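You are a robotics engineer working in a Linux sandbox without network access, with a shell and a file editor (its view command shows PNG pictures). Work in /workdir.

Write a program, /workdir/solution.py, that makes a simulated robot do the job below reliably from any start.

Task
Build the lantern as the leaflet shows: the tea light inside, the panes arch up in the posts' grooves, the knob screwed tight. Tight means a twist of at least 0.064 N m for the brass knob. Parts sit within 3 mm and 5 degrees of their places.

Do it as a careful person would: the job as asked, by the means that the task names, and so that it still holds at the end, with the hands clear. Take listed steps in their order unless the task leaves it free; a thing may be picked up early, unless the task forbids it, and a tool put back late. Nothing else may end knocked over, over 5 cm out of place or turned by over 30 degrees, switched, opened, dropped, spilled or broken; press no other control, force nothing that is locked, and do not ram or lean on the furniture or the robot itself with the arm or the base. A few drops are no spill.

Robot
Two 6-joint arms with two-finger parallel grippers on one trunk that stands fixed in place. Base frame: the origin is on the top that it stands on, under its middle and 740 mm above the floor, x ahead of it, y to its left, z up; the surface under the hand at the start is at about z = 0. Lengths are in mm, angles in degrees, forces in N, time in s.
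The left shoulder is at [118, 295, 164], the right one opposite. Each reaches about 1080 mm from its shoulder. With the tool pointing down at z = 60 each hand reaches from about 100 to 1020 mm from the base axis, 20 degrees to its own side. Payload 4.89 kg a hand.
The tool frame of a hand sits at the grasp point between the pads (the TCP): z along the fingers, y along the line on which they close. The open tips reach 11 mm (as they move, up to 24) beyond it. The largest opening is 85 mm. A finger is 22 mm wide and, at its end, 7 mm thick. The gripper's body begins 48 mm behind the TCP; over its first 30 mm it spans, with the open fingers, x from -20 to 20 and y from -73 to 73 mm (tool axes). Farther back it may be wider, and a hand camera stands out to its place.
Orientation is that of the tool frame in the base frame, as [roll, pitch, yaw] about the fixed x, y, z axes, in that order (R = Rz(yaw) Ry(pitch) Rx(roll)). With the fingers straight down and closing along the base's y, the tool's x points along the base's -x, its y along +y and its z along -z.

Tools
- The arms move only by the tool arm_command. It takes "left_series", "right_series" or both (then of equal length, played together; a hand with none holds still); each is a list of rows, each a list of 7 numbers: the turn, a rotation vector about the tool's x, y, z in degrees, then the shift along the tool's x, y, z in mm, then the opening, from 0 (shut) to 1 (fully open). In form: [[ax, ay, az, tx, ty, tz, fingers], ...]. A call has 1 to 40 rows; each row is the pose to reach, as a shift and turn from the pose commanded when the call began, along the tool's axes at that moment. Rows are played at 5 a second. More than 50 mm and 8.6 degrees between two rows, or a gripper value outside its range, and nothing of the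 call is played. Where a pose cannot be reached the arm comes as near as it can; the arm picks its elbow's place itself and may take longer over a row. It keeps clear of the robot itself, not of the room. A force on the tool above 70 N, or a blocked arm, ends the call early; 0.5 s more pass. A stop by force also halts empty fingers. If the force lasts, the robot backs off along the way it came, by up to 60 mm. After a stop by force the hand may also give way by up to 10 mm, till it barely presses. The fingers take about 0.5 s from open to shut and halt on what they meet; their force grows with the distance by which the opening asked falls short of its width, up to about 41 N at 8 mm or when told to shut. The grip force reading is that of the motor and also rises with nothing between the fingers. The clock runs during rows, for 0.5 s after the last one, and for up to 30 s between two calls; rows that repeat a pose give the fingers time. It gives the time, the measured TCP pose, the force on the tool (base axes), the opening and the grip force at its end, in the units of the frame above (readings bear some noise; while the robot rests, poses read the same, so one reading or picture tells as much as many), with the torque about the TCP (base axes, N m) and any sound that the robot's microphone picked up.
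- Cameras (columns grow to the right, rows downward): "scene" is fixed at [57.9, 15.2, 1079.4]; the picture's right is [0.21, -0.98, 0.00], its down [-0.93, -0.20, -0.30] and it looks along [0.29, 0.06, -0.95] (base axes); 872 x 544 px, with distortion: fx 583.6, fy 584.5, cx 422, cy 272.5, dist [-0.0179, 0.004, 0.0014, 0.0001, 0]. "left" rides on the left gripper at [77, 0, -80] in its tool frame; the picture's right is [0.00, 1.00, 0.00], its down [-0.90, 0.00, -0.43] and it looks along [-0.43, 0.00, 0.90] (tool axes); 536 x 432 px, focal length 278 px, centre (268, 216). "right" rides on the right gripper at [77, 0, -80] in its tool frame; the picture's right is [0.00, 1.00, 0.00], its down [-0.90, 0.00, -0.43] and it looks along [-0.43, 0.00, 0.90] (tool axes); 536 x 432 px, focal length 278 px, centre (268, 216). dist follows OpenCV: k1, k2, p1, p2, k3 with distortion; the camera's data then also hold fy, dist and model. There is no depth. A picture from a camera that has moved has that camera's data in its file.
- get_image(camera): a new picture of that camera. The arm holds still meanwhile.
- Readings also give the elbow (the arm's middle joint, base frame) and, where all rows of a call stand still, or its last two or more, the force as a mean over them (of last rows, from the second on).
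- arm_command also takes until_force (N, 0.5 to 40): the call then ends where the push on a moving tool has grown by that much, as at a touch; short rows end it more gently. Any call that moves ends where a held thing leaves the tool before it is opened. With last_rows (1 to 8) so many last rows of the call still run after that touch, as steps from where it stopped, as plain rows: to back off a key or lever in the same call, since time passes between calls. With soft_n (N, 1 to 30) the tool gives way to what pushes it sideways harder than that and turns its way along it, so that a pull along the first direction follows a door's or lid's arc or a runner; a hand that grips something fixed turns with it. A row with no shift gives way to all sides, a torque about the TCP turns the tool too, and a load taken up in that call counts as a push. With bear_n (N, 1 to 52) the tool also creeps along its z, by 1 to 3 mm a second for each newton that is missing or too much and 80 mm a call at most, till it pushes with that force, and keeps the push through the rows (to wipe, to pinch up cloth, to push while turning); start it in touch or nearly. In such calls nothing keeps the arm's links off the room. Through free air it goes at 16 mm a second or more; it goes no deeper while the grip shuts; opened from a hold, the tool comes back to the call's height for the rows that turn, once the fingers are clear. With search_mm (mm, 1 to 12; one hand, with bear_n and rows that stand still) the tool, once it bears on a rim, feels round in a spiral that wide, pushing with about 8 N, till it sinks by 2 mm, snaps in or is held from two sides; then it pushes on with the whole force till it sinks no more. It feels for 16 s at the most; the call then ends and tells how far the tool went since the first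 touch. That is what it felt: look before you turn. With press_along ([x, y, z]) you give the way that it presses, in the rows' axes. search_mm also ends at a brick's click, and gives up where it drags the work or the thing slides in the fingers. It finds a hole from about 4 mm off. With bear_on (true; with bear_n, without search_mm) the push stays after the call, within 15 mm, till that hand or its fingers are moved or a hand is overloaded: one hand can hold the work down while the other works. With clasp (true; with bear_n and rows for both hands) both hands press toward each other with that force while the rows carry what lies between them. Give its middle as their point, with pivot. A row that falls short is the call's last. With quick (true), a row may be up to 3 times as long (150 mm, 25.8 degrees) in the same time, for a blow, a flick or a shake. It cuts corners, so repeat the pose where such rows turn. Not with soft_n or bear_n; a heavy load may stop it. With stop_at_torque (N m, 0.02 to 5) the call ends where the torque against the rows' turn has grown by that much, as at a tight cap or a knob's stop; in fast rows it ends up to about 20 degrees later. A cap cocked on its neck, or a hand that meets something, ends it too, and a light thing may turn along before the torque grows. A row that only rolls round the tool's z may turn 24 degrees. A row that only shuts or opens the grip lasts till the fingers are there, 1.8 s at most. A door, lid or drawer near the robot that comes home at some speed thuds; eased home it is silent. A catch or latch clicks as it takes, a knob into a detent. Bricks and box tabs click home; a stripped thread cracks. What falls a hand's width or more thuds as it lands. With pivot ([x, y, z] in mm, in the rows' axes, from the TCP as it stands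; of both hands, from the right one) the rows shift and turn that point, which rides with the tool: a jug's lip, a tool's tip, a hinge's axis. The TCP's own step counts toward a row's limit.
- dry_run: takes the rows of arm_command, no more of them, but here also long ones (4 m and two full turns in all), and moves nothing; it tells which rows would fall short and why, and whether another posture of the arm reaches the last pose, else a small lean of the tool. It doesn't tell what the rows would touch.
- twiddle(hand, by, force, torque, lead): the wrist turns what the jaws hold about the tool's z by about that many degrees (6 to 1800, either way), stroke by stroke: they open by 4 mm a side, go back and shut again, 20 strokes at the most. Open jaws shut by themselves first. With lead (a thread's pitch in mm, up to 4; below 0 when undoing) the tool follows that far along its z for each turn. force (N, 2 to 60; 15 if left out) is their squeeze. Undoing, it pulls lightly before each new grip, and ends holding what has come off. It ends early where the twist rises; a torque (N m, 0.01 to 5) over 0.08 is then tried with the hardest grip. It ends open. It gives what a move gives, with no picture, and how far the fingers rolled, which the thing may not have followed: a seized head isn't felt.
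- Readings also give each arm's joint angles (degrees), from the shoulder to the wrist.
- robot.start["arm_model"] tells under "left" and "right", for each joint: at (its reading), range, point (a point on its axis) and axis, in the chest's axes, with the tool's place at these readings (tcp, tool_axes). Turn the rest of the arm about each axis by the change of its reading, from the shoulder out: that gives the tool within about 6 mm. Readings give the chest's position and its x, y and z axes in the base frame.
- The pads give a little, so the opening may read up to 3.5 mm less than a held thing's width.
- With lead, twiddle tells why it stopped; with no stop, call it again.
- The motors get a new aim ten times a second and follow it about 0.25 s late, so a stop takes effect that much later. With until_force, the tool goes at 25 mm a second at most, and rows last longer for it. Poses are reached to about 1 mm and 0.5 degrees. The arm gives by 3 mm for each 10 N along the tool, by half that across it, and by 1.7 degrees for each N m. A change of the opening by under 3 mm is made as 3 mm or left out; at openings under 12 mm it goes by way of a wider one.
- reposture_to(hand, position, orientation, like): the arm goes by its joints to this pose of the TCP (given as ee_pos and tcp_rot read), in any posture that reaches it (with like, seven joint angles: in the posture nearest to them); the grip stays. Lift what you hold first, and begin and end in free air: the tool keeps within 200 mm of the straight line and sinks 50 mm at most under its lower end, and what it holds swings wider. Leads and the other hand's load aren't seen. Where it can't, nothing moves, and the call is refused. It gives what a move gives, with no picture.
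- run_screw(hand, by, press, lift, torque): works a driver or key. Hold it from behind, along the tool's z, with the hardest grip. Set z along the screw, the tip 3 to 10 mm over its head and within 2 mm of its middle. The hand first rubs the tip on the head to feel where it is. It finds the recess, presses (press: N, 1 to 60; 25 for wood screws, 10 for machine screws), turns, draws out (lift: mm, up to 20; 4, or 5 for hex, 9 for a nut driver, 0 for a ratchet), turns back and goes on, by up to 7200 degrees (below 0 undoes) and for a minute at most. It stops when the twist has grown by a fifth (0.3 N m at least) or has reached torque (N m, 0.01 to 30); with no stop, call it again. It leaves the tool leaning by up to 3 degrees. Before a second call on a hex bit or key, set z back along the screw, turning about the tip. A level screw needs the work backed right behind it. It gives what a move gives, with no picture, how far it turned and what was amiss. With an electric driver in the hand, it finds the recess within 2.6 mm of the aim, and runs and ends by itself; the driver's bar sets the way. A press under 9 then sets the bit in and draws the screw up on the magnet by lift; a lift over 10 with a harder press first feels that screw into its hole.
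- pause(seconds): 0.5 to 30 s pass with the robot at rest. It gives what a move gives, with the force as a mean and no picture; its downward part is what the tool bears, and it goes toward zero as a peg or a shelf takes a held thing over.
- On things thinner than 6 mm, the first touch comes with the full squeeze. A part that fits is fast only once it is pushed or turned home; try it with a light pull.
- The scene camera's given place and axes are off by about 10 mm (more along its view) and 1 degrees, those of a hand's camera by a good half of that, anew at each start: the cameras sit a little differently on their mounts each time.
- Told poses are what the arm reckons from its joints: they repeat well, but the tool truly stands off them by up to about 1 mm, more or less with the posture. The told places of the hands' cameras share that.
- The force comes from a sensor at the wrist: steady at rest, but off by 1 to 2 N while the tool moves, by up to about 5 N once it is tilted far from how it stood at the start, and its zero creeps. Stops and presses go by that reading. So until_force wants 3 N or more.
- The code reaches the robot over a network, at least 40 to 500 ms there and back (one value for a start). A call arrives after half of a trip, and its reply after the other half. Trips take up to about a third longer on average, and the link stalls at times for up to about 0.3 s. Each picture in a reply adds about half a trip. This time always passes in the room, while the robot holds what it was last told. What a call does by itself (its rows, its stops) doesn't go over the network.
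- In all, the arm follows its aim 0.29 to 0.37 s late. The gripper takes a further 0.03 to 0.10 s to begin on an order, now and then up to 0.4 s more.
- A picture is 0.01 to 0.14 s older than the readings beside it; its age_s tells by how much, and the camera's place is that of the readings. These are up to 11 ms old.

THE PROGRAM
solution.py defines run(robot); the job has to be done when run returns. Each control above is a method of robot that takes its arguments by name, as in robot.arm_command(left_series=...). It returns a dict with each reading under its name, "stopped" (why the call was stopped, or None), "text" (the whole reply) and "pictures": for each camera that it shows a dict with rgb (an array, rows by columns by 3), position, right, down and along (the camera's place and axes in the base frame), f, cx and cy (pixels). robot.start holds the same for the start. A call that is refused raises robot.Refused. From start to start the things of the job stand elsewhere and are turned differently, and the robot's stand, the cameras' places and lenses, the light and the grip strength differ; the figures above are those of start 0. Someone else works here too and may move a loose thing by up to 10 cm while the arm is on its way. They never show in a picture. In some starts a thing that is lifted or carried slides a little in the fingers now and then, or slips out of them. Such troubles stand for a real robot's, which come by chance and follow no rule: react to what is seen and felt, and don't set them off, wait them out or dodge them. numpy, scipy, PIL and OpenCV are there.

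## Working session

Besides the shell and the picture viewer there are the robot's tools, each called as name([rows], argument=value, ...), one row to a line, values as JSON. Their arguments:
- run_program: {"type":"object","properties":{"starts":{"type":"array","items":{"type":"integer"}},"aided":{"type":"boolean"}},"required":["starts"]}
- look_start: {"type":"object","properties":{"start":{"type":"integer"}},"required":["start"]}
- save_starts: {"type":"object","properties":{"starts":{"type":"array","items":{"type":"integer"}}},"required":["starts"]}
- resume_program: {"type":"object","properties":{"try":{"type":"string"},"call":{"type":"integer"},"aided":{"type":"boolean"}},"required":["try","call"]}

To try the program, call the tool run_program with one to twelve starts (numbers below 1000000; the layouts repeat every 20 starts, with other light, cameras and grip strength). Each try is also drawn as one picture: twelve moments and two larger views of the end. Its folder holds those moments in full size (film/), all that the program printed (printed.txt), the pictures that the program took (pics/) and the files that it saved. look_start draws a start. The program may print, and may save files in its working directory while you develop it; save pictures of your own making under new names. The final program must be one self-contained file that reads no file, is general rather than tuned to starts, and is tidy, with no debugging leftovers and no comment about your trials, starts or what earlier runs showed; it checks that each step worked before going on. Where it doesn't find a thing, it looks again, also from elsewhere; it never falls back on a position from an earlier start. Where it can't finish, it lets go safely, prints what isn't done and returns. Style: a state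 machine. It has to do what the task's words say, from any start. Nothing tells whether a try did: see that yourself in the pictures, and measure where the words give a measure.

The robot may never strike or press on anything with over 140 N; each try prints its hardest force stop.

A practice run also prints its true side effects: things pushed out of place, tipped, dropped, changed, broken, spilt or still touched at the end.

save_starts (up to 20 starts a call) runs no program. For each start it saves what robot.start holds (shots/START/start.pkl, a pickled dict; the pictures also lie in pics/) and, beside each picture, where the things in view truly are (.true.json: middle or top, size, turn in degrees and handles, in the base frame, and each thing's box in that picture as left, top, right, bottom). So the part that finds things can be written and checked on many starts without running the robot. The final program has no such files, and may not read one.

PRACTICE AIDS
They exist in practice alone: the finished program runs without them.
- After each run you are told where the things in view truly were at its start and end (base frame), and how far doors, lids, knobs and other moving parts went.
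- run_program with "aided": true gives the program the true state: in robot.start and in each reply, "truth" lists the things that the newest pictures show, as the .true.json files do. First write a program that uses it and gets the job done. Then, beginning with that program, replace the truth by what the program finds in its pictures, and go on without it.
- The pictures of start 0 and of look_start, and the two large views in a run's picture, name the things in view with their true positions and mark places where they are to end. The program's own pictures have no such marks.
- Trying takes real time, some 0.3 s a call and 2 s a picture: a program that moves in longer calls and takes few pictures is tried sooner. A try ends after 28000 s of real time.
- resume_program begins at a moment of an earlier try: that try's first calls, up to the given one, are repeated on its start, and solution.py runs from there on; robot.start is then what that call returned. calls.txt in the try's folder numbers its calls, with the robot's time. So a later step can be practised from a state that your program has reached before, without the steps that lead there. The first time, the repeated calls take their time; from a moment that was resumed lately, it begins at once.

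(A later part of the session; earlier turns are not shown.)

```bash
                    return self.screw if part is KNOB else self.release
                hand.move(raised(hand.aim, part.entry + 7 - above), step=5)
        raise Trouble(f"the {part.name} does not go in")

    def release(self):
        self.let_go(self.grip.pinch.width + 12)
        return self.verify

    def over_knob(self, place, yaw):
        """The tool's pose for turning the knob, with the tips just above the roof."""
        height = (self.world.foot @ self.step.seat)[2, 3] + 3.7 + tip_reach(KNOB.pinches[0].width)
        return pose((*place[:2], height), turn(Z, yaw) @ DOWN)

    def resume_screwing(self):
        """Set the fingers round a knob that is on its thread already."""
        hand, pinch = self.hand, KNOB.pinches[0]
        hand.opening = pinch.opening
        for yaw in (0, 90, -90):
            T = self.over_knob(self.thing.pose[:3, 3], yaw)
            if self.pilot.go(hand, raised(T, 45), [T]):
                self.close_on(hand, T, pinch)
                self.hold = inv(T) @ self.thing.pose
                return self.screw
        raise Trouble("no way to take hold of the knob")

    def screw(self):
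        """Turn the knob in short spells, each from a fresh grip, till it twice holds the twist."""
        hand, thing, tight = self.hand, self.thing, 0
        thing.pose, thing.fallen, self.hold = hand.tool @ self.hold, True, None
        spot = self.over_knob(thing.pose[:3, 3], heading(hand.tool @ pose(axes=DOWN)))
        self.take_over(hand)
        for _ in range(10):
            stopped = self.rig.call("twiddle", hand=hand.side, by=450, torque=TWIST, lead=PITCH)["stopped"] or ""
            hand.aim = hand.tool
            hand.set_fingers(KNOB.pinches[0].width + 10, rows=2)
            tight = tight + 1 if "rose to the torque" in stopped else 0
            if tight == 2:
                hand.move(hand.aim @ shift(0, 0, -55), step=10)
                return self.verify
            if "shut on nothing" in stopped:
                break
            hand.move(spot, step=5)
        raise Trouble("the knob does not get tight")

    def verify(self):
        thing, part = self.thing, self.thing.part
        thing.pose, thing.stand, thing.fallen = None, None, True
        views = self.look_at_seat()
        seat = self.seat_in(views)
        body = Loose(seat, (1.5, 1.5, 2, 1, 1, 1.5), shape=part.shape)
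        fit(views, [body], self.world.known(), reaches=(4, 3, 2, 2))
        thing.pose = grooves_forward(views[:1], body.pose) if part is POST else body.pose
        distance, angle = misfit(part, seat, body.pose)
        print("seated", part.name, body.x, round(body.support, 2), body.seen, round(distance, 1), round(angle, 1))
        if body.support < 0.6 or distance > 3 or angle > 4 or gap(seat, thing.pose)[1] > 45:
            raise Trouble(f"the {part.name} is not seen in its place")
        return self.accept

    def accept(self):
        self.thing.pose, self.step.thing = self.world.foot @ self.step.seat, self.thing
        return self.choose

    # ---- trouble, and the end

    def recover(self):
        hand, thing = self.hand, self.thing
        if thing is None:
            return self.survey
        hand.aim = hand.tool
        if self.is_holding():
            other = self.rig.other(hand)
            other.aim = other.tool
            if gap(other.tool, hand.tool)[0] < 150:
                other.set_fingers(OPEN)
                other.move(other.aim @ shift(0, 0, -60), step=10)
            thing.pose = None
            hand.move(raised(hand.aim, np.clip(300 - hand.aim[2, 3], 0, 25)), step=5)
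            self.take_over(hand)
            return self.carry
        if self.hold is not None:
            middle = apply(hand.tool @ self.hold, thing.part.middle)
            thing.pose, thing.fallen, self.hold = pose((*middle[:2], BOARD_TOP)), True, None
        for hand in self.rig.hands:
            hand.aim = hand.tool
            hand.set_fingers(max(hand.width, 20 if self.grip is None else self.grip.pinch.opening))
            if self.world.room(apply(hand.tool, hand_points(round(hand.opening)))) < 20:
                hand.move(hand.aim @ shift(0, 0, -40), step=10)
        return self.find

    def give_up(self):
        with contextlib.suppress(*self.mishaps):
            if self.is_holding():
                self.put_down()
        return self.finish

    def finish(self):
        for hand in self.rig.hands if self.pilot else ():
            with contextlib.suppress(*self.mishaps):
                self.pilot.park(hand)
        left = [step.part.name for step in self.steps if step.thing is None]
        print("not done: " + ", ".join(left) if left else "the lantern is built")


def run(robot):
    Builder(robot).run()
''')
sub(G,'''not_along(thing.pose[:3, 3] - first.camera[:3, 3])''','''unlike([thing.pose[:3, 3] - first.camera[:3, 3]])''')
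sub('/workdir/src/f_world.py','''class Pilot:''','''def unlike(sights):
    """Rates lines of sight by how near they come to earlier ones."""
    return lambda sight, T: 160 * max(np.exp(-(np.linalg.norm(sight - unit(s)) / 0.55) ** 2) for s in sights)


class Pilot:''')
sub(G,'''unlike([thing.pose[:3, 3] - first.camera[:3, 3]])''','''not_along(thing.pose[:3, 3] - first.camera[:3, 3])''')
sub('/workdir/src/d_arm.py','''    def posture(self, T):''','''    def holds(self, width):
        """Whether the shut fingers have something of this width between them."""
        return max(width - 4, 0.8) < self.width < width + 2.5

    def posture(self, T):''')
EOF
cat > t22.py <<'EOF'
from dev import *
for p in PARTS.values():
    t=time.time(); g=grips(p); kinds={}
    for x in g: kinds.setdefault(x.kind,x)
    ok=[k for k,x in kinds.items() if any(partners(p,inv(x.pose),x.pinch))]
    print(p.name,len(g),len(p.probes),'kinds',{n:sorted({int(k[2]) for k in kinds if k[0]==n and k[1]==0}) for n in range(len(p.pinches))})
    print('    handover',{n:sorted({int(k[2]) for k in ok if k[0]==n and k[1]==0}) for n in range(len(p.pinches))},round(time.time()-t,1))
EOF
python3 t22.py
```

```text
candle holder 768 80 kinds {0: [-32, -24, -16, -8, 0, 8, 16, 24, 32], 1: [-125, -110, -100, -90, -80, -70, -55, -45, 45, 55, 70, 80, 90, 100, 110, 125], 2: [-180, -164, -148, -135, 135, 148, 164]}
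    handover {0: [], 1: [-125, -110, -100, -90, 90, 100, 110, 125], 2: [-180, -164, -148, -135, 135, 148, 164]} 3.4
tea light 768 80 kinds {0: [-55, -45, -32, -24, -16, -8, 0, 8, 16, 24, 32, 45, 55], 1: [-125, -110, -100, -90, -80, -70, 70, 80, 90, 100, 110, 125], 2: [-180, -164, -148, -135, 135, 148, 164]}
    handover {0: [], 1: [-125, 125], 2: [-180, -164, -148, -135, 135, 148, 164]} 4.1
post 384 80 kinds {0: [-32, -24, -16, -8, 0, 8, 16, 24, 32], 1: [-180, -164, -148, -135, 135, 148, 164], 2: [-125, -110, -100, -90, -80, -70, -55, -45, 45, 55, 70, 80, 90, 100, 110, 125], 3: [-125, -110, -100, -90, -80, -70, -55, -45, 45, 55, 70, 80, 90, 100, 110, 125], 4: [-125, -110, -100, -90, -80, -70, -55, -45, 45, 55, 70, 80, 90, 100, 110, 125], 5: [-125, -110, -100, -90, -80, -70, -55, -45, 45, 55, 70, 80, 90, 100, 110, 125], 6: [-125, -110, -100, -90, -80, -70, -55, -45, 45, 55, 70, 80, 90, 100, 110, 125]}
    handover {0: [], 1: [-180, -164, -148, -135, 135, 148, 164], 2: [-125, -110, -100, -90, -80, -70, -55, -45, 70, 80, 90, 100, 110, 125], 3: [-125, -110, -100, -90, -80, -70, 70, 80, 90, 100, 110, 125], 4: [], 5: [-125, -110, -100, -90, -80, -70, -55, -45, 70, 80, 90, 100, 110, 125], 6: []} 1.9
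pane 180 80 kinds {0: [-32, -24, -16, -8, 0, 8, 16, 24, 32], 1: [-180, -164, -148, -135, 135, 148, 164], 2: [-135, -125, 45, 55, 70, 80, 90, 100, 110, 125, 135], 3: [45, 55, 70, 80, 90, 100, 110, 125, 135], 4: [-55, -45, 45, 55, 70, 80, 90, 100, 110, 125, 135], 5: [-100, -90, -80, 80, 90, 100], 6: [-100, -90, -80, 80, 90, 100]}
    handover {0: [], 1: [-180, -164, -148, -135, 135, 148, 164], 2: [-135, -125, 55, 70, 80, 90, 100, 110, 125, 135], 3: [70, 80, 90, 100, 110, 125, 135], 4: [], 5: [-100, -90, -80, 80, 90, 100], 6: [-100, -90, -80, 80, 90, 100]} 1.1
frame 168 80 kinds {0: [-32, -24, -16, -8, 0, 8, 16, 24, 32], 1: [-180, -164, 164], 2: [-32, -24, -16, -8, 0, 8, 16, 24, 32]}
    handover {0: [], 1: [-180, -164, 164], 2: [-32, -24, -16, -8, 0, 8, 16, 24, 32]} 1.6
roof 52 80 kinds {0: [-32, -24, -16, -8, 0, 8, 16, 24, 32], 1: [-180, -172, -164, 172]}
    handover {0: [], 1: [-180, -172, -164, 172]} 0.4
knob 768 80 kinds {0: [-55, -45, -32, -24, -16, -8, 0, 8, 16, 24, 32, 45, 55], 1: [-180, -164, -148, -135, -125, -110, -100, -90, -80, -70, 70, 80, 90, 100, 110, 125, 135, 148, 164]}
    handover {0: [], 1: [-180]} 4.7
```

```bash
cd /workdir && ls && wc -l src/*.py && cat tail.py && cat mk.sh && cat summ.sh && cat res.sh && cat dev.py
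```

```text
__pycache__
body.py
body2.py
crop.py
dev.py
lib0.py
mk.sh
pics
res.sh
runs
shots
show.py
solution.py
src
src_v1
src_v2
start0
summ.sh
t1.py
t10.py
t11.py
t12.py
t13.py
t14.py
t15.py
t16.py
t17.py
t18.py
t19.py
t2.py
t20.py
t21.py
t22.py
t3.py
t4.py
t5.py
t6.py
t7.py
t8.py
t9.py
tail.py
v
  215 src/a_geom.py
  133 src/b_parts.py
  246 src/c_fit.py
  247 src/d_arm.py
  263 src/e_find.py
  155 src/f_world.py
   76 src/f_zgrip.py
  633 src/g_build.py
 1968 total


# ---- development hooks
import pickle, time, os, sys, traceback
np.set_printoptions(precision=2, suppress=True, linewidth=170)
RESUME = None
LOG = dict(calls=0, shots=[], fits=0)
_call, _fit = Rig.call, fit


def call(self, name, **a):
    LOG['calls'] += 1
    if self.read['time'] > 2600 or LOG['calls'] > 2500 or time.process_time() > 2400: raise RuntimeError('dev limit')
    r = _call(self, name, **a)
    if r.get('stopped') and 'as much as was asked' not in r['stopped']:
        b = LOG.get('b'); print('   STOP', name, r['stopped'][:200], b.hand.tool[:3, 3] if b and b.hand else '', [l for l in r['text'].split('\n') if 'sound' in l])
    if name == 'twiddle': print('   twiddle', [l for l in r['text'].split('\n') if 'rolled' in l or 'strokes' in l or 'sound' in l])
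    if name == 'dry_run' and 'short' in r['text']: print('   dry:', r['text'][:150])
    return r
Rig.call = call


def draw(view, bodies, others):
    k = 2
    im = cv2.resize((255 * (view.rgb[:, :, ::-1] / 255.) ** 0.75).astype(np.uint8), None, fx=k, fy=k, interpolation=cv2.INTER_CUBIC)
    for b in bodies:
        rest = list(others) + [(o.shape.solids, o.pose) for o in bodies if o is not b]
        p, uv, n = visible_edges(view, view.camera, b, rest)
        if not len(p): continue
        off, st = edge_offsets(view, uv, n, 2)
        for q, o, s in zip(uv, off, st):
            cv2.circle(im, tuple(np.round(((q + .5) * k - .5) * 16).astype(int)), 14, (0, 255, 0) if (s > 1.5 and abs(o) < 0.8) else (0, 0, 255), -1, cv2.LINE_AA, 4)
    return im


def fit(views, bodies, others=(), reaches=(8, 5, 3, 2), cameras=None):
    _fit(views, bodies, others, reaches, cameras)
    who = sys._getframe(1).f_code.co_name
    if who not in ('refit',):
        for b in bodies: print('     fit', who, 'pic', getattr(views[-1], 'n', '?'), b.x, 'sup %.2f/%d' % (b.support, b.seen), 'sd', b.spread)
        if who == 'calibrate': print('     mount', cameras[0][0].x, cameras[0][0].spread)
        elif who in ('check_hold', 'seat_in', 'release', 'verify'):
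            LOG['fits'] += 1
            for v in views: cv2.imwrite('f%03d_%s_%s.jpg' % (getattr(v, 'n', 0), who, LOG['fits']), draw(v, bodies, others))


_look = Hand.look
def look(self):
    v = _look(self)
    b = LOG.get('b')
    if b and b.hold is not None and self is b.hand and self.rig.read.get('truth'):
        T = self.tool @ b.hold; c = apply(T, b.thing.part.shape.corners[:, 2].max() / 2 * Z)
        for t in sorted([t for t in self.rig.read['truth'] if b.thing.part.name in t['name']], key=lambda t: np.linalg.norm(t['centre'] - c))[:1]:
            print('     true-held', self.tool[:3, :3].T @ (t['centre'] - c), 'tilt', t['tilt'], 'vs %.1f' % lean(T), 'w', self.width)
    v.n = len(LOG['shots']); v.truth = self.rig.read.get('truth'); v.side = self.side; v.call = LOG['calls']
    LOG['shots'].append(dict(rgb=v.rgb, camera=v.camera, tool=v.tool, focal=v.focal, centre=v.centre, side=v.side, truth=v.truth,
                             widths=[h.width for h in self.rig.hands], tools=[h.tool for h in self.rig.hands]))
    return v
Hand.look = look

STATES = 'survey choose find find_in_rack search approach grasp carry put_down insert screw release verify finish recover inspect give_up scout hand_over take_in'.split()
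def traced(name):
    inner = getattr(Builder, name)
    def state(self):
        t = time.process_time()
        print('[%s] call %d t=%.0f %s %s' % (name, LOG['calls'], self.rig.read['time'], self.thing.part.name if self.thing else '', self.hand.side if self.hand else ''))
        save(self, name)
        try:
            return inner(self)
        finally:
            if time.process_time() - t > 3: print('   cpu %.1f' % (time.process_time() - t))
            if self.thing and self.thing.pose is not None and name in ('find', 'find_in_rack', 'search', 'release', 'put_down'):
                T = self.thing.pose; c = apply(T, self.thing.part.shape.corners[:, 2].max() / 2 * Z)
                tr = [t for t in self.rig.read.get('truth') or [] if self.thing.part.name in t['name']]
                print('   at', c, 'lean %.1f yaw %.1f' % (lean(T), heading(T)), [(t['centre'], t['tilt'], t['yaw']) for t in sorted(tr, key=lambda t: np.linalg.norm(t['centre'] - c))[:1]])
    setattr(Builder, name, state)
for n in STATES:
    if hasattr(Builder, n): traced(n)

PARTS = dict((p.name, p) for p in (HOLDER, LIGHT, POST, PANE, FRAME, ROOF, KNOB))
SAVED = {}
class Keep(pickle.Pickler):
    def persistent_id(self, o):
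        if isinstance(o, Part): return ('part', o.name)
        if o is LOG.get('robot') or o is LOG['robot'].Refused: return ('robot', o is LOG['robot'])
        if isinstance(o, View): return ('view', getattr(o, 'n', -1))
        if isinstance(o, type) and o.__name__ in globals() and globals()[o.__name__] is o and o.__module__ == Builder.__module__: return ('class', o.__name__)
def save(b, name):
    import io
    f = io.BytesIO(); read = b.rig.read; b.rig.read = {k: v for k, v in read.items() if k != 'pictures'}
    try: Keep(f).dump(b.__dict__)
    finally: b.rig.read = read
    SAVED[LOG['calls']] = (name, f.getvalue(), len(LOG['shots']))
def view_of(s, n):
    v = View(dict(rgb=s['rgb'], right=s['camera'][:3, 0], down=s['camera'][:3, 1], along=s['camera'][:3, 2], position=s['camera'][:3, 3], f=s['focal'][0], fy=s['focal'][1], cx=s['centre'][0] + .5, cy=s['centre'][1] + .5),
             [(finger_solids(w) + ([] if np.allclose(T, s['tool']) else HAND_SOLIDS), T) for w, T in zip(s['widths'], s['tools'])])
    v.tool, v.n, v.truth, v.side = s['tool'], n, s['truth'], s['side']
    return v
def restore(path, call, robot):
    import io
    d = pickle.load(open(path, 'rb')); name, blob, n = d['saved'][call]
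    class Get(pickle.Unpickler):
        def persistent_load(self, p):
            return {'part': lambda: PARTS[p[1]], 'robot': lambda: robot if p[1] else getattr(robot, 'Refused', Exception), 'class': lambda: globals()[p[1]],
                    'view': lambda: view_of(d['shots'][p[1]], p[1]) if p[1] >= 0 else None}[p[0]]()
    b = Builder.__new__(Builder); b.__dict__.update(Get(io.BytesIO(blob)).load())
    LOG['calls'], LOG['shots'] = call, d['shots'][:n]
    SAVED.update({k: v for k, v in d['saved'].items() if k <= call})
    return b, name


def run(robot):
    LOG['robot'] = robot
    try:
        if RESUME:
            b, name = restore(RESUME[0], RESUME[1], robot)
            b.rig.read.update(robot.start)
            for old, new in zip(b.steps, leaflet_steps()): old.seat = new.seat
            b.survey, real = getattr(b, name), b.survey
            first = b.survey
            def once():
                del b.__dict__['survey']
                return first()
            b.survey = once
        else:
            b = Builder(robot)
        LOG['b'] = b
        b.run()
    except Exception:
        print(traceback.format_exc())
    finally:
        pickle.dump(dict(saved=SAVED, shots=LOG['shots']), open('state.pkl', 'wb'))
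        for _ in range(70): print()
        print('calls', LOG['calls'], 'pictures', len(LOG['shots']), 'cpu %.0f' % time.process_time())
#!/bin/bash
# mk.sh body.py : all of src + a body
cd /workdir; cat src/[a-y]_*.py "$@" > solution.py; python3 -m py_compile solution.py
#!/bin/bash
for r in "$@"; do f=$r/log.txt; [ -f $f ] || f=$r/printed.txt
echo -n "$(basename $r): "; awk '/^insert /{n++; p=$2} /^\[release\]|^\[screw\]|^trouble/{ if(n>1||(n&&$1=="trouble:")) printf "%s:%d%s ", substr(p,1,2), n, ($1=="trouble:"?"!":""); n=0} /^\[put_down\]|^\[hand_over\]/{printf "%s(%s) ", substr($1,2,4), $5}' $f; echo; grep -E "^trouble|Traceback|Error" $f | cut -c1-130 | uniq -c | head -8; done
#!/bin/bash
# res.sh run call : build for resuming
cd /workdir; sed "s#^RESUME = None#RESUME = ('/workdir/runs/$1/state.pkl', $2)#" tail.py > /tmp/tail_r.py; ./mk.sh /tmp/tail_r.py
import glob,pickle,json,sys,time
for f in sorted(glob.glob('/workdir/src/[a-y]_*.py')): exec(compile(open(f).read(),f,'exec'))
np.set_printoptions(precision=2,suppress=True,linewidth=170)
def draw(view,bodies,camera=None,k=2,crop=None,others=(),gamma=0.7,res=True):
    camera=view.camera if camera is None else camera
    im=(255*(view.rgb[:,:,::-1]/255.)**gamma).astype(np.uint8)
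    im=cv2.resize(im,None,fx=k,fy=k,interpolation=cv2.INTER_CUBIC)
    al=[]
    for b in bodies:
        rest=list(others)+[(o.shape.solids,o.pose) for o in bodies if o is not b]
        p,uv,n=visible_edges(view,camera,b,rest)
        if not len(p): continue
        off,st=edge_offsets(view,uv,n,2)
        al.append(uv)
        for q,o,s in zip(uv,off,st):
            c=(0,255,0) if (s>1.5 and abs(o)<0.8) else (0,0,255)
            cv2.circle(im,tuple(np.round(((q+.5)*k-.5)*16).astype(int)),16,c,-1,cv2.LINE_AA,4)
    if crop and al:
        al=np.vstack(al)*k; c=(al.min(0)+al.max(0))/2; w=max((al.max(0)-al.min(0)).max()/2*1.25,30)
        im=cv2.getRectSubPix(im,(int(2*w),int(2*w)),tuple(map(float,c))); im=cv2.resize(im,(crop,crop),interpolation=cv2.INTER_AREA if 2*w>crop else cv2.INTER_CUBIC)
    return im
def sheet(ims,cols,name):
    h=max(i.shape[0] for i in ims); w=max(i.shape[1] for i in ims)
    out=np.zeros((h*((len(ims)+cols-1)//cols),w*cols,3),np.uint8)
    for n,i in enumerate(ims): out[n//cols*h:n//cols*h+i.shape[0],n%cols*w:n%cols*w+i.shape[1]]=i
    cv2.imwrite('/workdir/v/'+name+'.png',out)
def load(path):
    d=pickle.load(open(path,'rb')); st=d['start']; nom={}
    for h in('left','right'):
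        T=pose(st[h+'_ee_pos'],Rotation.from_euler('xyz',st[h+'_tcp_rot'],degrees=True).as_matrix())
        nom[h]=inv(T)@View(st['pictures'][h]).camera
    views=[]
    for s in d['shots']:
        v=View(s['pic'],[(finger_solids(w)+HAND_SOLIDS[:1],T) for w,T in zip(s['widths'],s['tools'])])
        v.tag,v.side,v.truth=s['tag'],s['side'],s['truth']
        if v.side!='scene':
            v.tool=s['tools'][v.side=='right']; v.camera=v.tool@nom[v.side]
        views.append(v)
    return views,st,nom
def tr(st,n): return [t for t in st['truth'] if n in t['name']]
def calib(views,st,nom,verbose=True):
    c=tr(st,'foot')[0]['centre']; out={}
    for h in nom:
        vs=[v for v in views if v.side==h and v.tag=='cal']
        F=Loose(upright((c[0],c[1],29)),(5,5,1,0,0,2),shape=FOOT)
        mount=Loose(np.eye(4),(6,6,9,.6,.6,.5))
        wob=[Loose(np.eye(4),(.3,.3,.3,.05,.05,.05)) for v in vs]
        fit(vs,[F],cameras=[[mount,w] for w in wob],reaches=(16,12,8,5,3,2,2))
        if verbose: print(h,F.x,round(F.support,2),mount.x,mount.spread)
        for v in views:
            if v.side==h: v.camera=v.camera@mount.pose
        out[h]=F.pose
    return out
def shots_of(run):
    d=pickle.load(open(f'/workdir/runs/{run}/state.pkl','rb')); out=[]
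    for n,s in enumerate(d['shots']):
        v = View(dict(rgb=s['rgb'], right=s['camera'][:3, 0], down=s['camera'][:3, 1], along=s['camera'][:3, 2], position=s['camera'][:3, 3], f=s['focal'][0], fy=s['focal'][1], cx=s['centre'][0] + .5, cy=s['centre'][1] + .5),
             [(finger_solids(w) + ([] if np.allclose(T, s['tool']) else HAND_SOLIDS), T) for w, T in zip(s['widths'], s['tools'])])
        v.tool, v.n, v.truth, v.side, v.widths = s['tool'], n, s['truth'], s['side'], s['widths']; out.append(v)
    return out
PARTS = dict((p.name, p) for p in (HOLDER, LIGHT, POST, PANE, FRAME, ROOF, KNOB))
class Dummy:
    class Refused(Exception): pass
    def dry_run(self,**a): return dict(text='ok',stopped=None)
def states(run):
    d=pickle.load(open(f'/workdir/runs/{run}/state.pkl','rb')); return d
def builder(d,call):
    import io
    name,blob,n=d['saved'][call]
    def view_of(n):
        s=d['shots'][n]
        v = View(dict(rgb=s['rgb'], right=s['camera'][:3, 0], down=s['camera'][:3, 1], along=s['camera'][:3, 2], position=s['camera'][:3, 3], f=s['focal'][0], fy=s['focal'][1], cx=s['centre'][0] + .5, cy=s['centre'][1] + .5),
             [(finger_solids(w) + ([] if np.allclose(T, s['tool']) else HAND_SOLIDS), T) for w, T in zip(s['widths'], s['tools'])])
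        v.tool, v.n, v.truth, v.side = s['tool'], n, s['truth'], s['side']; return v
    class Get(pickle.Unpickler):
        def persistent_load(self, p):
            return {'part': lambda: PARTS[p[1]], 'robot': lambda: Dummy() if p[1] else Dummy.Refused, 'class': lambda: globals()[p[1]], 'view': lambda: view_of(p[1]) if p[1] >= 0 else None}[p[0]]()
    b = Builder.__new__(Builder); b.__dict__.update(Get(io.BytesIO(blob)).load()); b.name=name; b.nshots=n; b.view_of=view_of
    return b
```

```bash
cd /workdir && cat src/a_geom.py src/b_parts.py
```

```text
import contextlib
import functools
import itertools

import cv2
import numpy as np
from scipy import ndimage
from scipy.spatial import ConvexHull, cKDTree
from scipy.spatial.transform import Rotation

# ------------------------------------------------------------------ geometry

X, Y, Z = np.eye(3)


def unit(v):
    v = np.asarray(v, float)
    return v / max(np.linalg.norm(v), 1e-12)


def turn(axis, degrees):
    return Rotation.from_rotvec(unit(axis) * np.radians(degrees)).as_matrix()


def pose(position=(0, 0, 0), axes=None):
    T = np.eye(4)
    T[:3, 3] = position
    if axes is not None:
        T[:3, :3] = axes
    return T


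def spin(axis, degrees):
    return pose(axes=turn(axis, degrees))


def shift(x, y, z):
    return pose((x, y, z))


def inv(T):
    return pose(-T[:3, :3].T @ T[:3, 3], T[:3, :3].T)


def apply(T, points):
    return np.asarray(points, float) @ T[:3, :3].T + T[:3, 3]


def rotvec(R):
    return Rotation.from_matrix(R[:3, :3]).as_rotvec(degrees=True)


def twist(x):
    """Pose from a shift (mm) and a rotation vector (degrees)."""
    return pose(x[:3], Rotation.from_rotvec(x[3:], degrees=True).as_matrix())


def untwist(T):
    return np.r_[T[:3, 3], rotvec(T)]


def wrap(angle, period=360.0):
    return (angle + period / 2) % period - period / 2


def swing(a, b):
    """The smallest rotation that takes direction a to direction b."""
    a, b = unit(a), unit(b)
    axis = np.cross(a, b)
    if np.linalg.norm(axis) < 1e-9:
        return np.eye(3) if a @ b > 0 else turn(np.cross(a, (0.3, 0.5, 0.8)), 180)
    return turn(axis, np.degrees(np.arctan2(np.linalg.norm(axis), a @ b)))


def lean(T):
    """Angle between a pose's z axis and the vertical."""
    return np.degrees(np.arccos(np.clip(T[2, 2], -1, 1)))


def heading(T):
    """Turn of a pose about the vertical, once its lean is taken out."""
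    R = swing(T[:3, 2], Z) @ T[:3, :3]
    return np.degrees(np.arctan2(R[1, 0], R[0, 0]))


def upright(position, yaw=0.0):
    return pose(position, turn(Z, yaw))


def gap(A, B):
    """Distance (mm) and angle (degrees) between two poses."""
    return np.linalg.norm(A[:3, 3] - B[:3, 3]), np.linalg.norm(rotvec(inv(A) @ B))


def raised(T, height):
    return shift(0, 0, height) @ T


def level_match(points, seen):
    """The level shift and turn that take points nearest to where they are seen."""
    a, b = points - points.mean(0), seen - seen.mean(0)
    yaw = np.degrees(np.arctan2(np.cross(a, b)[:, 2].sum(), (a * b)[:, :2].sum()))
    return upright((*seen.mean(0)[:2], 0), yaw) @ shift(*-points.mean(0)[:2], 0)


def square(side, z, at=(0, 0)):
    h = side / 2
    return np.array([(at[0] + a * h, at[1] + b * h, z) for a, b in ((1, 1), (-1, 1), (-1, -1), (1, -1))])


def circle(radius, z, n=36):
    a = np.arange(n) * 2 * np.pi / n
    return np.c_[radius * np.cos(a), radius * np.sin(a), np.full(n, float(z))]


class Solid:
    """A convex body, given by its corners."""

    def __init__(self, *corners):
        self.corners = np.vstack(corners).astype(float)
        self.planes = np.unique(np.round(ConvexHull(self.corners).equations, 5), axis=0)
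        self.low, self.high = self.corners.min(0), self.corners.max(0)
        self.middle = (self.low + self.high) / 2

    def distance(self, points):
        """A lower bound of the points' distance; below 0 inside."""
        return (points @ self.planes[:, :3].T + self.planes[:, 3]).max(1)

    def blocks(self, eye, points, grow):
        """Which of the sight lines from eye to points pass through the body."""
        start = self.planes[:, :3] @ eye + self.planes[:, 3] - grow
        rate = (points - eye) @ self.planes[:, :3].T
        rate[np.abs(rate) < 1e-9] = 1e-9
        t = -start / rate
        enter = np.where(rate < 0, t, 0).max(1).clip(0)
        leave = np.where(rate > 0, t, 1).min(1).clip(None, 1)
        return enter < leave


def box(x0, x1, y0, y1, z0, z1):
    return Solid(list(itertools.product((x0, x1), (y0, y1), (z0, z1))))


def drum(r0, z0, r1, z1):
    return Solid(circle(r0, z0, 20), circle(r1, z1, 20))


def quarters(solid):
    return [Solid(apply(spin(Z, 90 * k), solid.corners)) for k in range(4)]


def surface_points(solid, spacing):
    """Points spread over a solid's surface, its corners among them."""
    points = []
    for triangle in solid.corners[ConvexHull(solid.corners).simplices]:
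        n = int(np.ceil(np.linalg.norm(triangle - np.roll(triangle, 1, 0), axis=1).max() / spacing))
        points += [np.array([i, j, n - i - j]) @ triangle / n for i in range(n + 1) for j in range(n + 1 - i)]
    points = np.array(points)
    _, first = np.unique(np.round((points - solid.middle) / (0.8 * spacing)), axis=0, return_index=True)
    return np.vstack([solid.corners, points[first]])


class Shape:
    """A part's solids, and the edges by which it is found in pictures.

    loops and lines are straight edges, rings are (radius, z), cones are
    (r0, z0, r1, z1) whose outlines depend on the view. An outlined shape is
    one box, of which only the outline counts."""

    def __init__(self, solids, loops=(), lines=(), rings=(), cones=(), outlined=False, step=2.5):
        self.solids, self.cones, self.outlined, self.step = solids, cones, outlined, step
        lines = list(lines) + [(p[i - 1], p[i]) for p in loops for i in range(len(p))]
        self.fixed = [self._line(a, b) for a, b in lines]
        for radius, z in rings:
            points = circle(radius, z, max(12, int(2 * np.pi * radius / step)))
            self.fixed.append((points, np.cross(Z, points) / radius))
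        self.corners = np.vstack([s.corners for s in solids])

    def _line(self, a, b):
        a, b = np.asarray(a, float), np.asarray(b, float)
        n = max(1, int(np.linalg.norm(b - a) / self.step))
        return a + np.outer((np.arange(n) + 0.5) / n, b - a), np.tile(unit(b - a), (n, 1))

    def edges(self, eye):
        """Points on the edges, their directions and the numbers of their edges."""
        runs = []
        for r0, z0, r1, z1 in self.cones:
            reach = (r0 + (r1 - r0) * (eye[2] - z0) / (z1 - z0)) / max(np.hypot(*eye[:2]), 1e-6)
            for side in (-1, 1) if abs(reach) < 1 else ():
                a = np.arctan2(eye[1], eye[0]) + side * np.arccos(reach)
                out = np.array([np.cos(a), np.sin(a), 0])
                runs.append(self._line(r0 * out + z0 * Z, r1 * out + z1 * Z))
        if self.outlined:
            ends = np.array([self.corners.min(0), self.corners.max(0)])
            facing = np.array([eye < ends[0], eye > ends[1]])
            for axis, i, j in itertools.product(range(3), range(2), range(2)):
                u, v = (axis + 1) % 3, (axis + 2) % 3
                if facing[i, u] != facing[j, v]:
                    line = ends.copy()
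                    line[:, u], line[:, v] = ends[i, u], ends[j, v]
                    runs.append(self._line(*line))
        runs += self.fixed
        return (np.vstack([r[0] for r in runs]), np.vstack([r[1] for r in runs]),
                np.concatenate([np.full(len(r[0]), i) for i, r in enumerate(runs)]))


def hidden(things, eye, points, grow):
    """Which points are hidden from eye by things, a list of (solids, pose)."""
    out = np.zeros(len(points), bool)
    for solids, T in things:
        local_eye, local = apply(inv(T), eye), apply(inv(T), points)
        for solid in solids:
            out |= solid.blocks(local_eye, local, grow)
    return out

# ------------------------------------------------------------------ the kit
# Each part's frame lies in the middle of its underside, z up; the foot's lies
# in the middle of its top, with x away from the robot and y toward the posts.

BOARD_TOP, FOOT_TOP = 9.0, 29.0
CORNERS = [(40, 40), (-40, 40), (-40, -40), (40, -40)]
GROOVE = [(8, 1.5), (3.5, 1.5), (3.5, -1.5), (8, -1.5)]
POST_OUTLINE = [(8, -8)] + GROOVE[::-1] + [(8, 8)] + [(y, x) for x, y in GROOVE] + [(-8, 8), (-8, -8)]
POST_STANDS = [(60, 180), (60, 250), (-10, 180), (-10, 250)]
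PANE_STANDS = [(-5, -165), (65, -165), (-5, -275), (65, -275)]


def ring_wall(outer, inner, z0, z1):
    a, b = circle(outer, 0, 12), circle(inner / np.cos(np.pi / 12), 0, 12)
    return [Solid(*[np.array([a[i - 1], a[i], b[i - 1], b[i]]) + z * Z for z in (z0, z1)]) for i in range(12)]


def uprights(low, high):
    return list(zip(low, high))


FOOT = Shape([box(-58, 58, -58, 58, -20, 0)],
             loops=[square(116, 0), square(116, -20)] + [square(16.4, 0, c) for c in CORNERS], rings=[(22.4, 0)])
BOARD = box(-150, 130, -330, 330, -29, -20)
RACKS = [box(-30, 80, 160, 270, -20, -8)] + [box(x - 12, x + 12, y - 44, y + 44, -20, -2) for x, y in PANE_STANDS]
LEAFLET = Solid([(x, y, z) for y in (-210, 210) for x, z in ((0, 0), (193, 265), (193, 0))])
LEAFLET_AHEAD = 155.0


class Pinch:
    """A place where a part can be held.

    frame   in the part, with y along the line on which the fingers close and z toward the hand
    depth   how far the finger tips reach past it
    tilts   by which the hand may lean about that y, either way
    flush   whether the tips have to stand on the ground"""

    def __init__(self, frame, width, depth, tilts, flush=False):
        self.frame, self.width, self.depth, self.tilts, self.flush = frame, width, depth, tilts, flush
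        self.opening = min(width + 18, 80)


class Part:
    """A kind of part: how it looks, where it is held and how it goes in.

    turns     in how many turns about its axis it is alike (0: round)
    entry     how far above its seat it first meets what takes it
    pinches   where it can be held; by the first it is seated
    hull      solids that stand for it in outlines and in collision checks
    patches   solids that show its colour
    marks     further (colour, point) pairs that tell one end from the other"""

    def __init__(self, name, shape, colour, turns, entry, pinches, hull=None, patches=None, marks=(), rolls=False):
        self.name, self.shape, self.colour, self.turns = name, shape, colour, turns
        self.entry, self.pinches, self.marks, self.rolls = entry, pinches, marks, rolls
        self.hull = hull or shape.solids
        self.size = np.linalg.norm(np.ptp(shape.corners, axis=0))
        self.points = np.vstack([surface_points(s, self.size / 25) for s in self.hull])
        self.middle = np.array([0, 0, self.hull[0].middle[2]])
        self.radius = np.hypot(*self.points[:, :2].T).max()
        self.envelope = Solid(*[s.corners for s in self.hull])
        self.area = ConvexHull(self.envelope.corners).area / 4
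        self.flip = pose(2 * self.middle) @ spin(X, 180)
        probes = np.vstack([s.middle + 0.9 * (surface_points(s, self.size / 25) - s.middle) for s in patches or self.hull])
        self.probes = np.random.default_rng(0).permutation(probes)[:80]


ERECT, LEVEL, BELOW = (0, 8, 16, 24, 32), (55, 70, 80, 90, 100, 110, 125), (135, 148, 164, 180)

HOLDER = Part("candle holder",
              Shape([drum(21.9, 0, 21.9, 2.5)] + ring_wall(21.9, 19.7, 0, 20), step=2.0,
                    rings=[(21.9, 20), (21.9, 0), (19.6, 20), (19.6, 2.5)], cones=[(21.9, 0, 21.9, 20)]),
              "brass", 0, entry=7, hull=[drum(22, 0, 22, 20)], rolls=True,
              pinches=[Pinch(shift(0, 0, 17), 44, 7.5, ERECT), Pinch(shift(0, 0, 10), 44, 8, (45, *LEVEL)),
                       Pinch(shift(0, 0, 3), 44, 6, BELOW)])
LIGHT = Part("tea light",
             Shape([drum(18.8, 0, 18.8, 36), drum(5, 36, 3, 54)], step=2.0,
                   rings=[(18.8, 36), (18.8, 0)], cones=[(18.8, 0, 18.8, 36)]),
             "pale", 0, entry=17.5, hull=[drum(19, 0, 19, 36)], rolls=True,
             marks=[("wood", (0, 0, 43)), ("wood", (0, 0, 46))],
             pinches=[Pinch(shift(0, 0, 29), 38, 8, (*ERECT, 45, 55)), Pinch(shift(0, 0, 18), 38, 8, LEVEL[1:]),
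                      Pinch(shift(0, 0, 7), 38, 8, BELOW)])
POST = Part("post",
            Shape([box(-8, 8, -8, 8, 0, 120)], step=1.5, lines=uprights(square(16, 0), square(16, 120)),
                  loops=[[(x, y, 120) for x, y in POST_OUTLINE], square(16, 0)]),
            "pale", 4, entry=15,
            pinches=[Pinch(shift(0, 0, 108), 16, 14, ERECT), Pinch(shift(0, 0, 12), 16, 14, BELOW),
                     *(Pinch(shift(0, 0, z), 16, 6, (45, *LEVEL)) for z in (40, 60, 80, 20, 100))])
PANE = Part("pane", Shape([box(-36, 36, -1, 1, 0, 104)], outlined=True, step=1.5),
            "red", 2, entry=105, marks=[("red", (x, 0, 84)) for x in (-20, 20)],
            patches=[box(*x, -1, 1, *z) for x, z in (((-36, -24), (0, 104)), ((24, 36), (0, 104)),
                                                     ((-24, 24), (0, 11)), ((-24, 24), (88, 104)))],
            pinches=[Pinch(shift(0, 0, 96), 2, 12, ERECT), Pinch(shift(0, 0, 8), 2, 12, BELOW),
                     *(Pinch(shift(28, 0, z), 2, 10, (45, *LEVEL, 135)) for z in (12, 45, 92)),
                     *(Pinch(upright((0, 0, z), 90), 72, 1, (80, 90, 100), flush=True) for z in (50, 25))])
FRAME = Part("frame",
             Shape(quarters(box(30, 53, -53, 53, 10, 14)) + quarters(box(49, 53, -53, 53, 0, 14)),
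                   loops=[square(106, 14), square(106, 0), square(60, 14), square(98, 0), square(60, 10)],
                   lines=uprights(square(106, 0), square(106, 14))),
             "pale", 4, entry=9, hull=quarters(box(30, 53, -53, 53, 0, 14)),
             pinches=[Pinch(shift(0, 41.5, 11), 23, 7.5, ERECT), Pinch(shift(0, 51, 3), 4, 4, BELOW[2:]),
                      Pinch(shift(0, 48, 7) @ spin(X, -90), 14, 8, ERECT)])
ROOF_BODY = [Solid(square(94, 8), square(94, 10), square(30, 33.5)), Solid(square(30, 33.5), square(30, 48))]
ROOF = Part("roof",
            Shape(ROOF_BODY + [Solid(square(59, 0), square(59, 8)), drum(3, 48, 3, 58)],
                  loops=[square(94, 10), square(30, 33.5), square(30, 48), square(59, 0)],
                  lines=uprights(square(94, 10), square(30, 33.5)) + uprights(square(30, 33.5), square(30, 48))),
            "green", 4, entry=8, hull=ROOF_BODY + [Solid(square(59, 0), square(59, 8))],
            pinches=[Pinch(shift(0, 0, 44), 30, 8, ERECT), Pinch(shift(0, 0, 3), 59, 3.5, (164, 172, 180))])
KNOB = Part("knob",
            Shape([Solid(circle(11.6, 0, 20), circle(11.6, 16, 20), [26 * Z])], step=1.2,
                  rings=[(11.6, 16), (11.6, 0)], cones=[(11.6, 0, 11.6, 16), (11.6, 16, 0, 26)]),
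            "brass", 0, entry=10, rolls=True,
            pinches=[Pinch(shift(0, 0, 12), 23.5, 8, (*ERECT, 45, 55)), Pinch(shift(0, 0, 8), 23.5, 8, LEVEL[1:] + BELOW)])


class Step:
    """A step of the leaflet: a part, its seat in the foot's frame and the earlier steps that carry it."""

    def __init__(self, part, seat, carriers=()):
        self.part, self.seat, self.carriers = part, seat, carriers
        self.thing = None


def leaflet_steps():
    holder = Step(HOLDER, shift(0, 0, -7))
    light = Step(LIGHT, shift(0, 0, -4.5), [holder])
    posts = [Step(POST, upright((x, y, -15), 180 + 90 * k)) for k, (x, y) in enumerate(CORNERS)]
    panes = [Step(PANE, spin(Z, 90 * k) @ shift(0, 40, 0), [posts[k], posts[(k + 1) % 4]]) for k in range(4)]
    frame = Step(FRAME, shift(0, 0, 96), posts)
    roof = Step(ROOF, shift(0, 0, 103), [frame])
    knob = Step(KNOB, shift(0, 0, 151), [roof])
    return [holder, light, *posts, *panes, frame, roof, knob]
```

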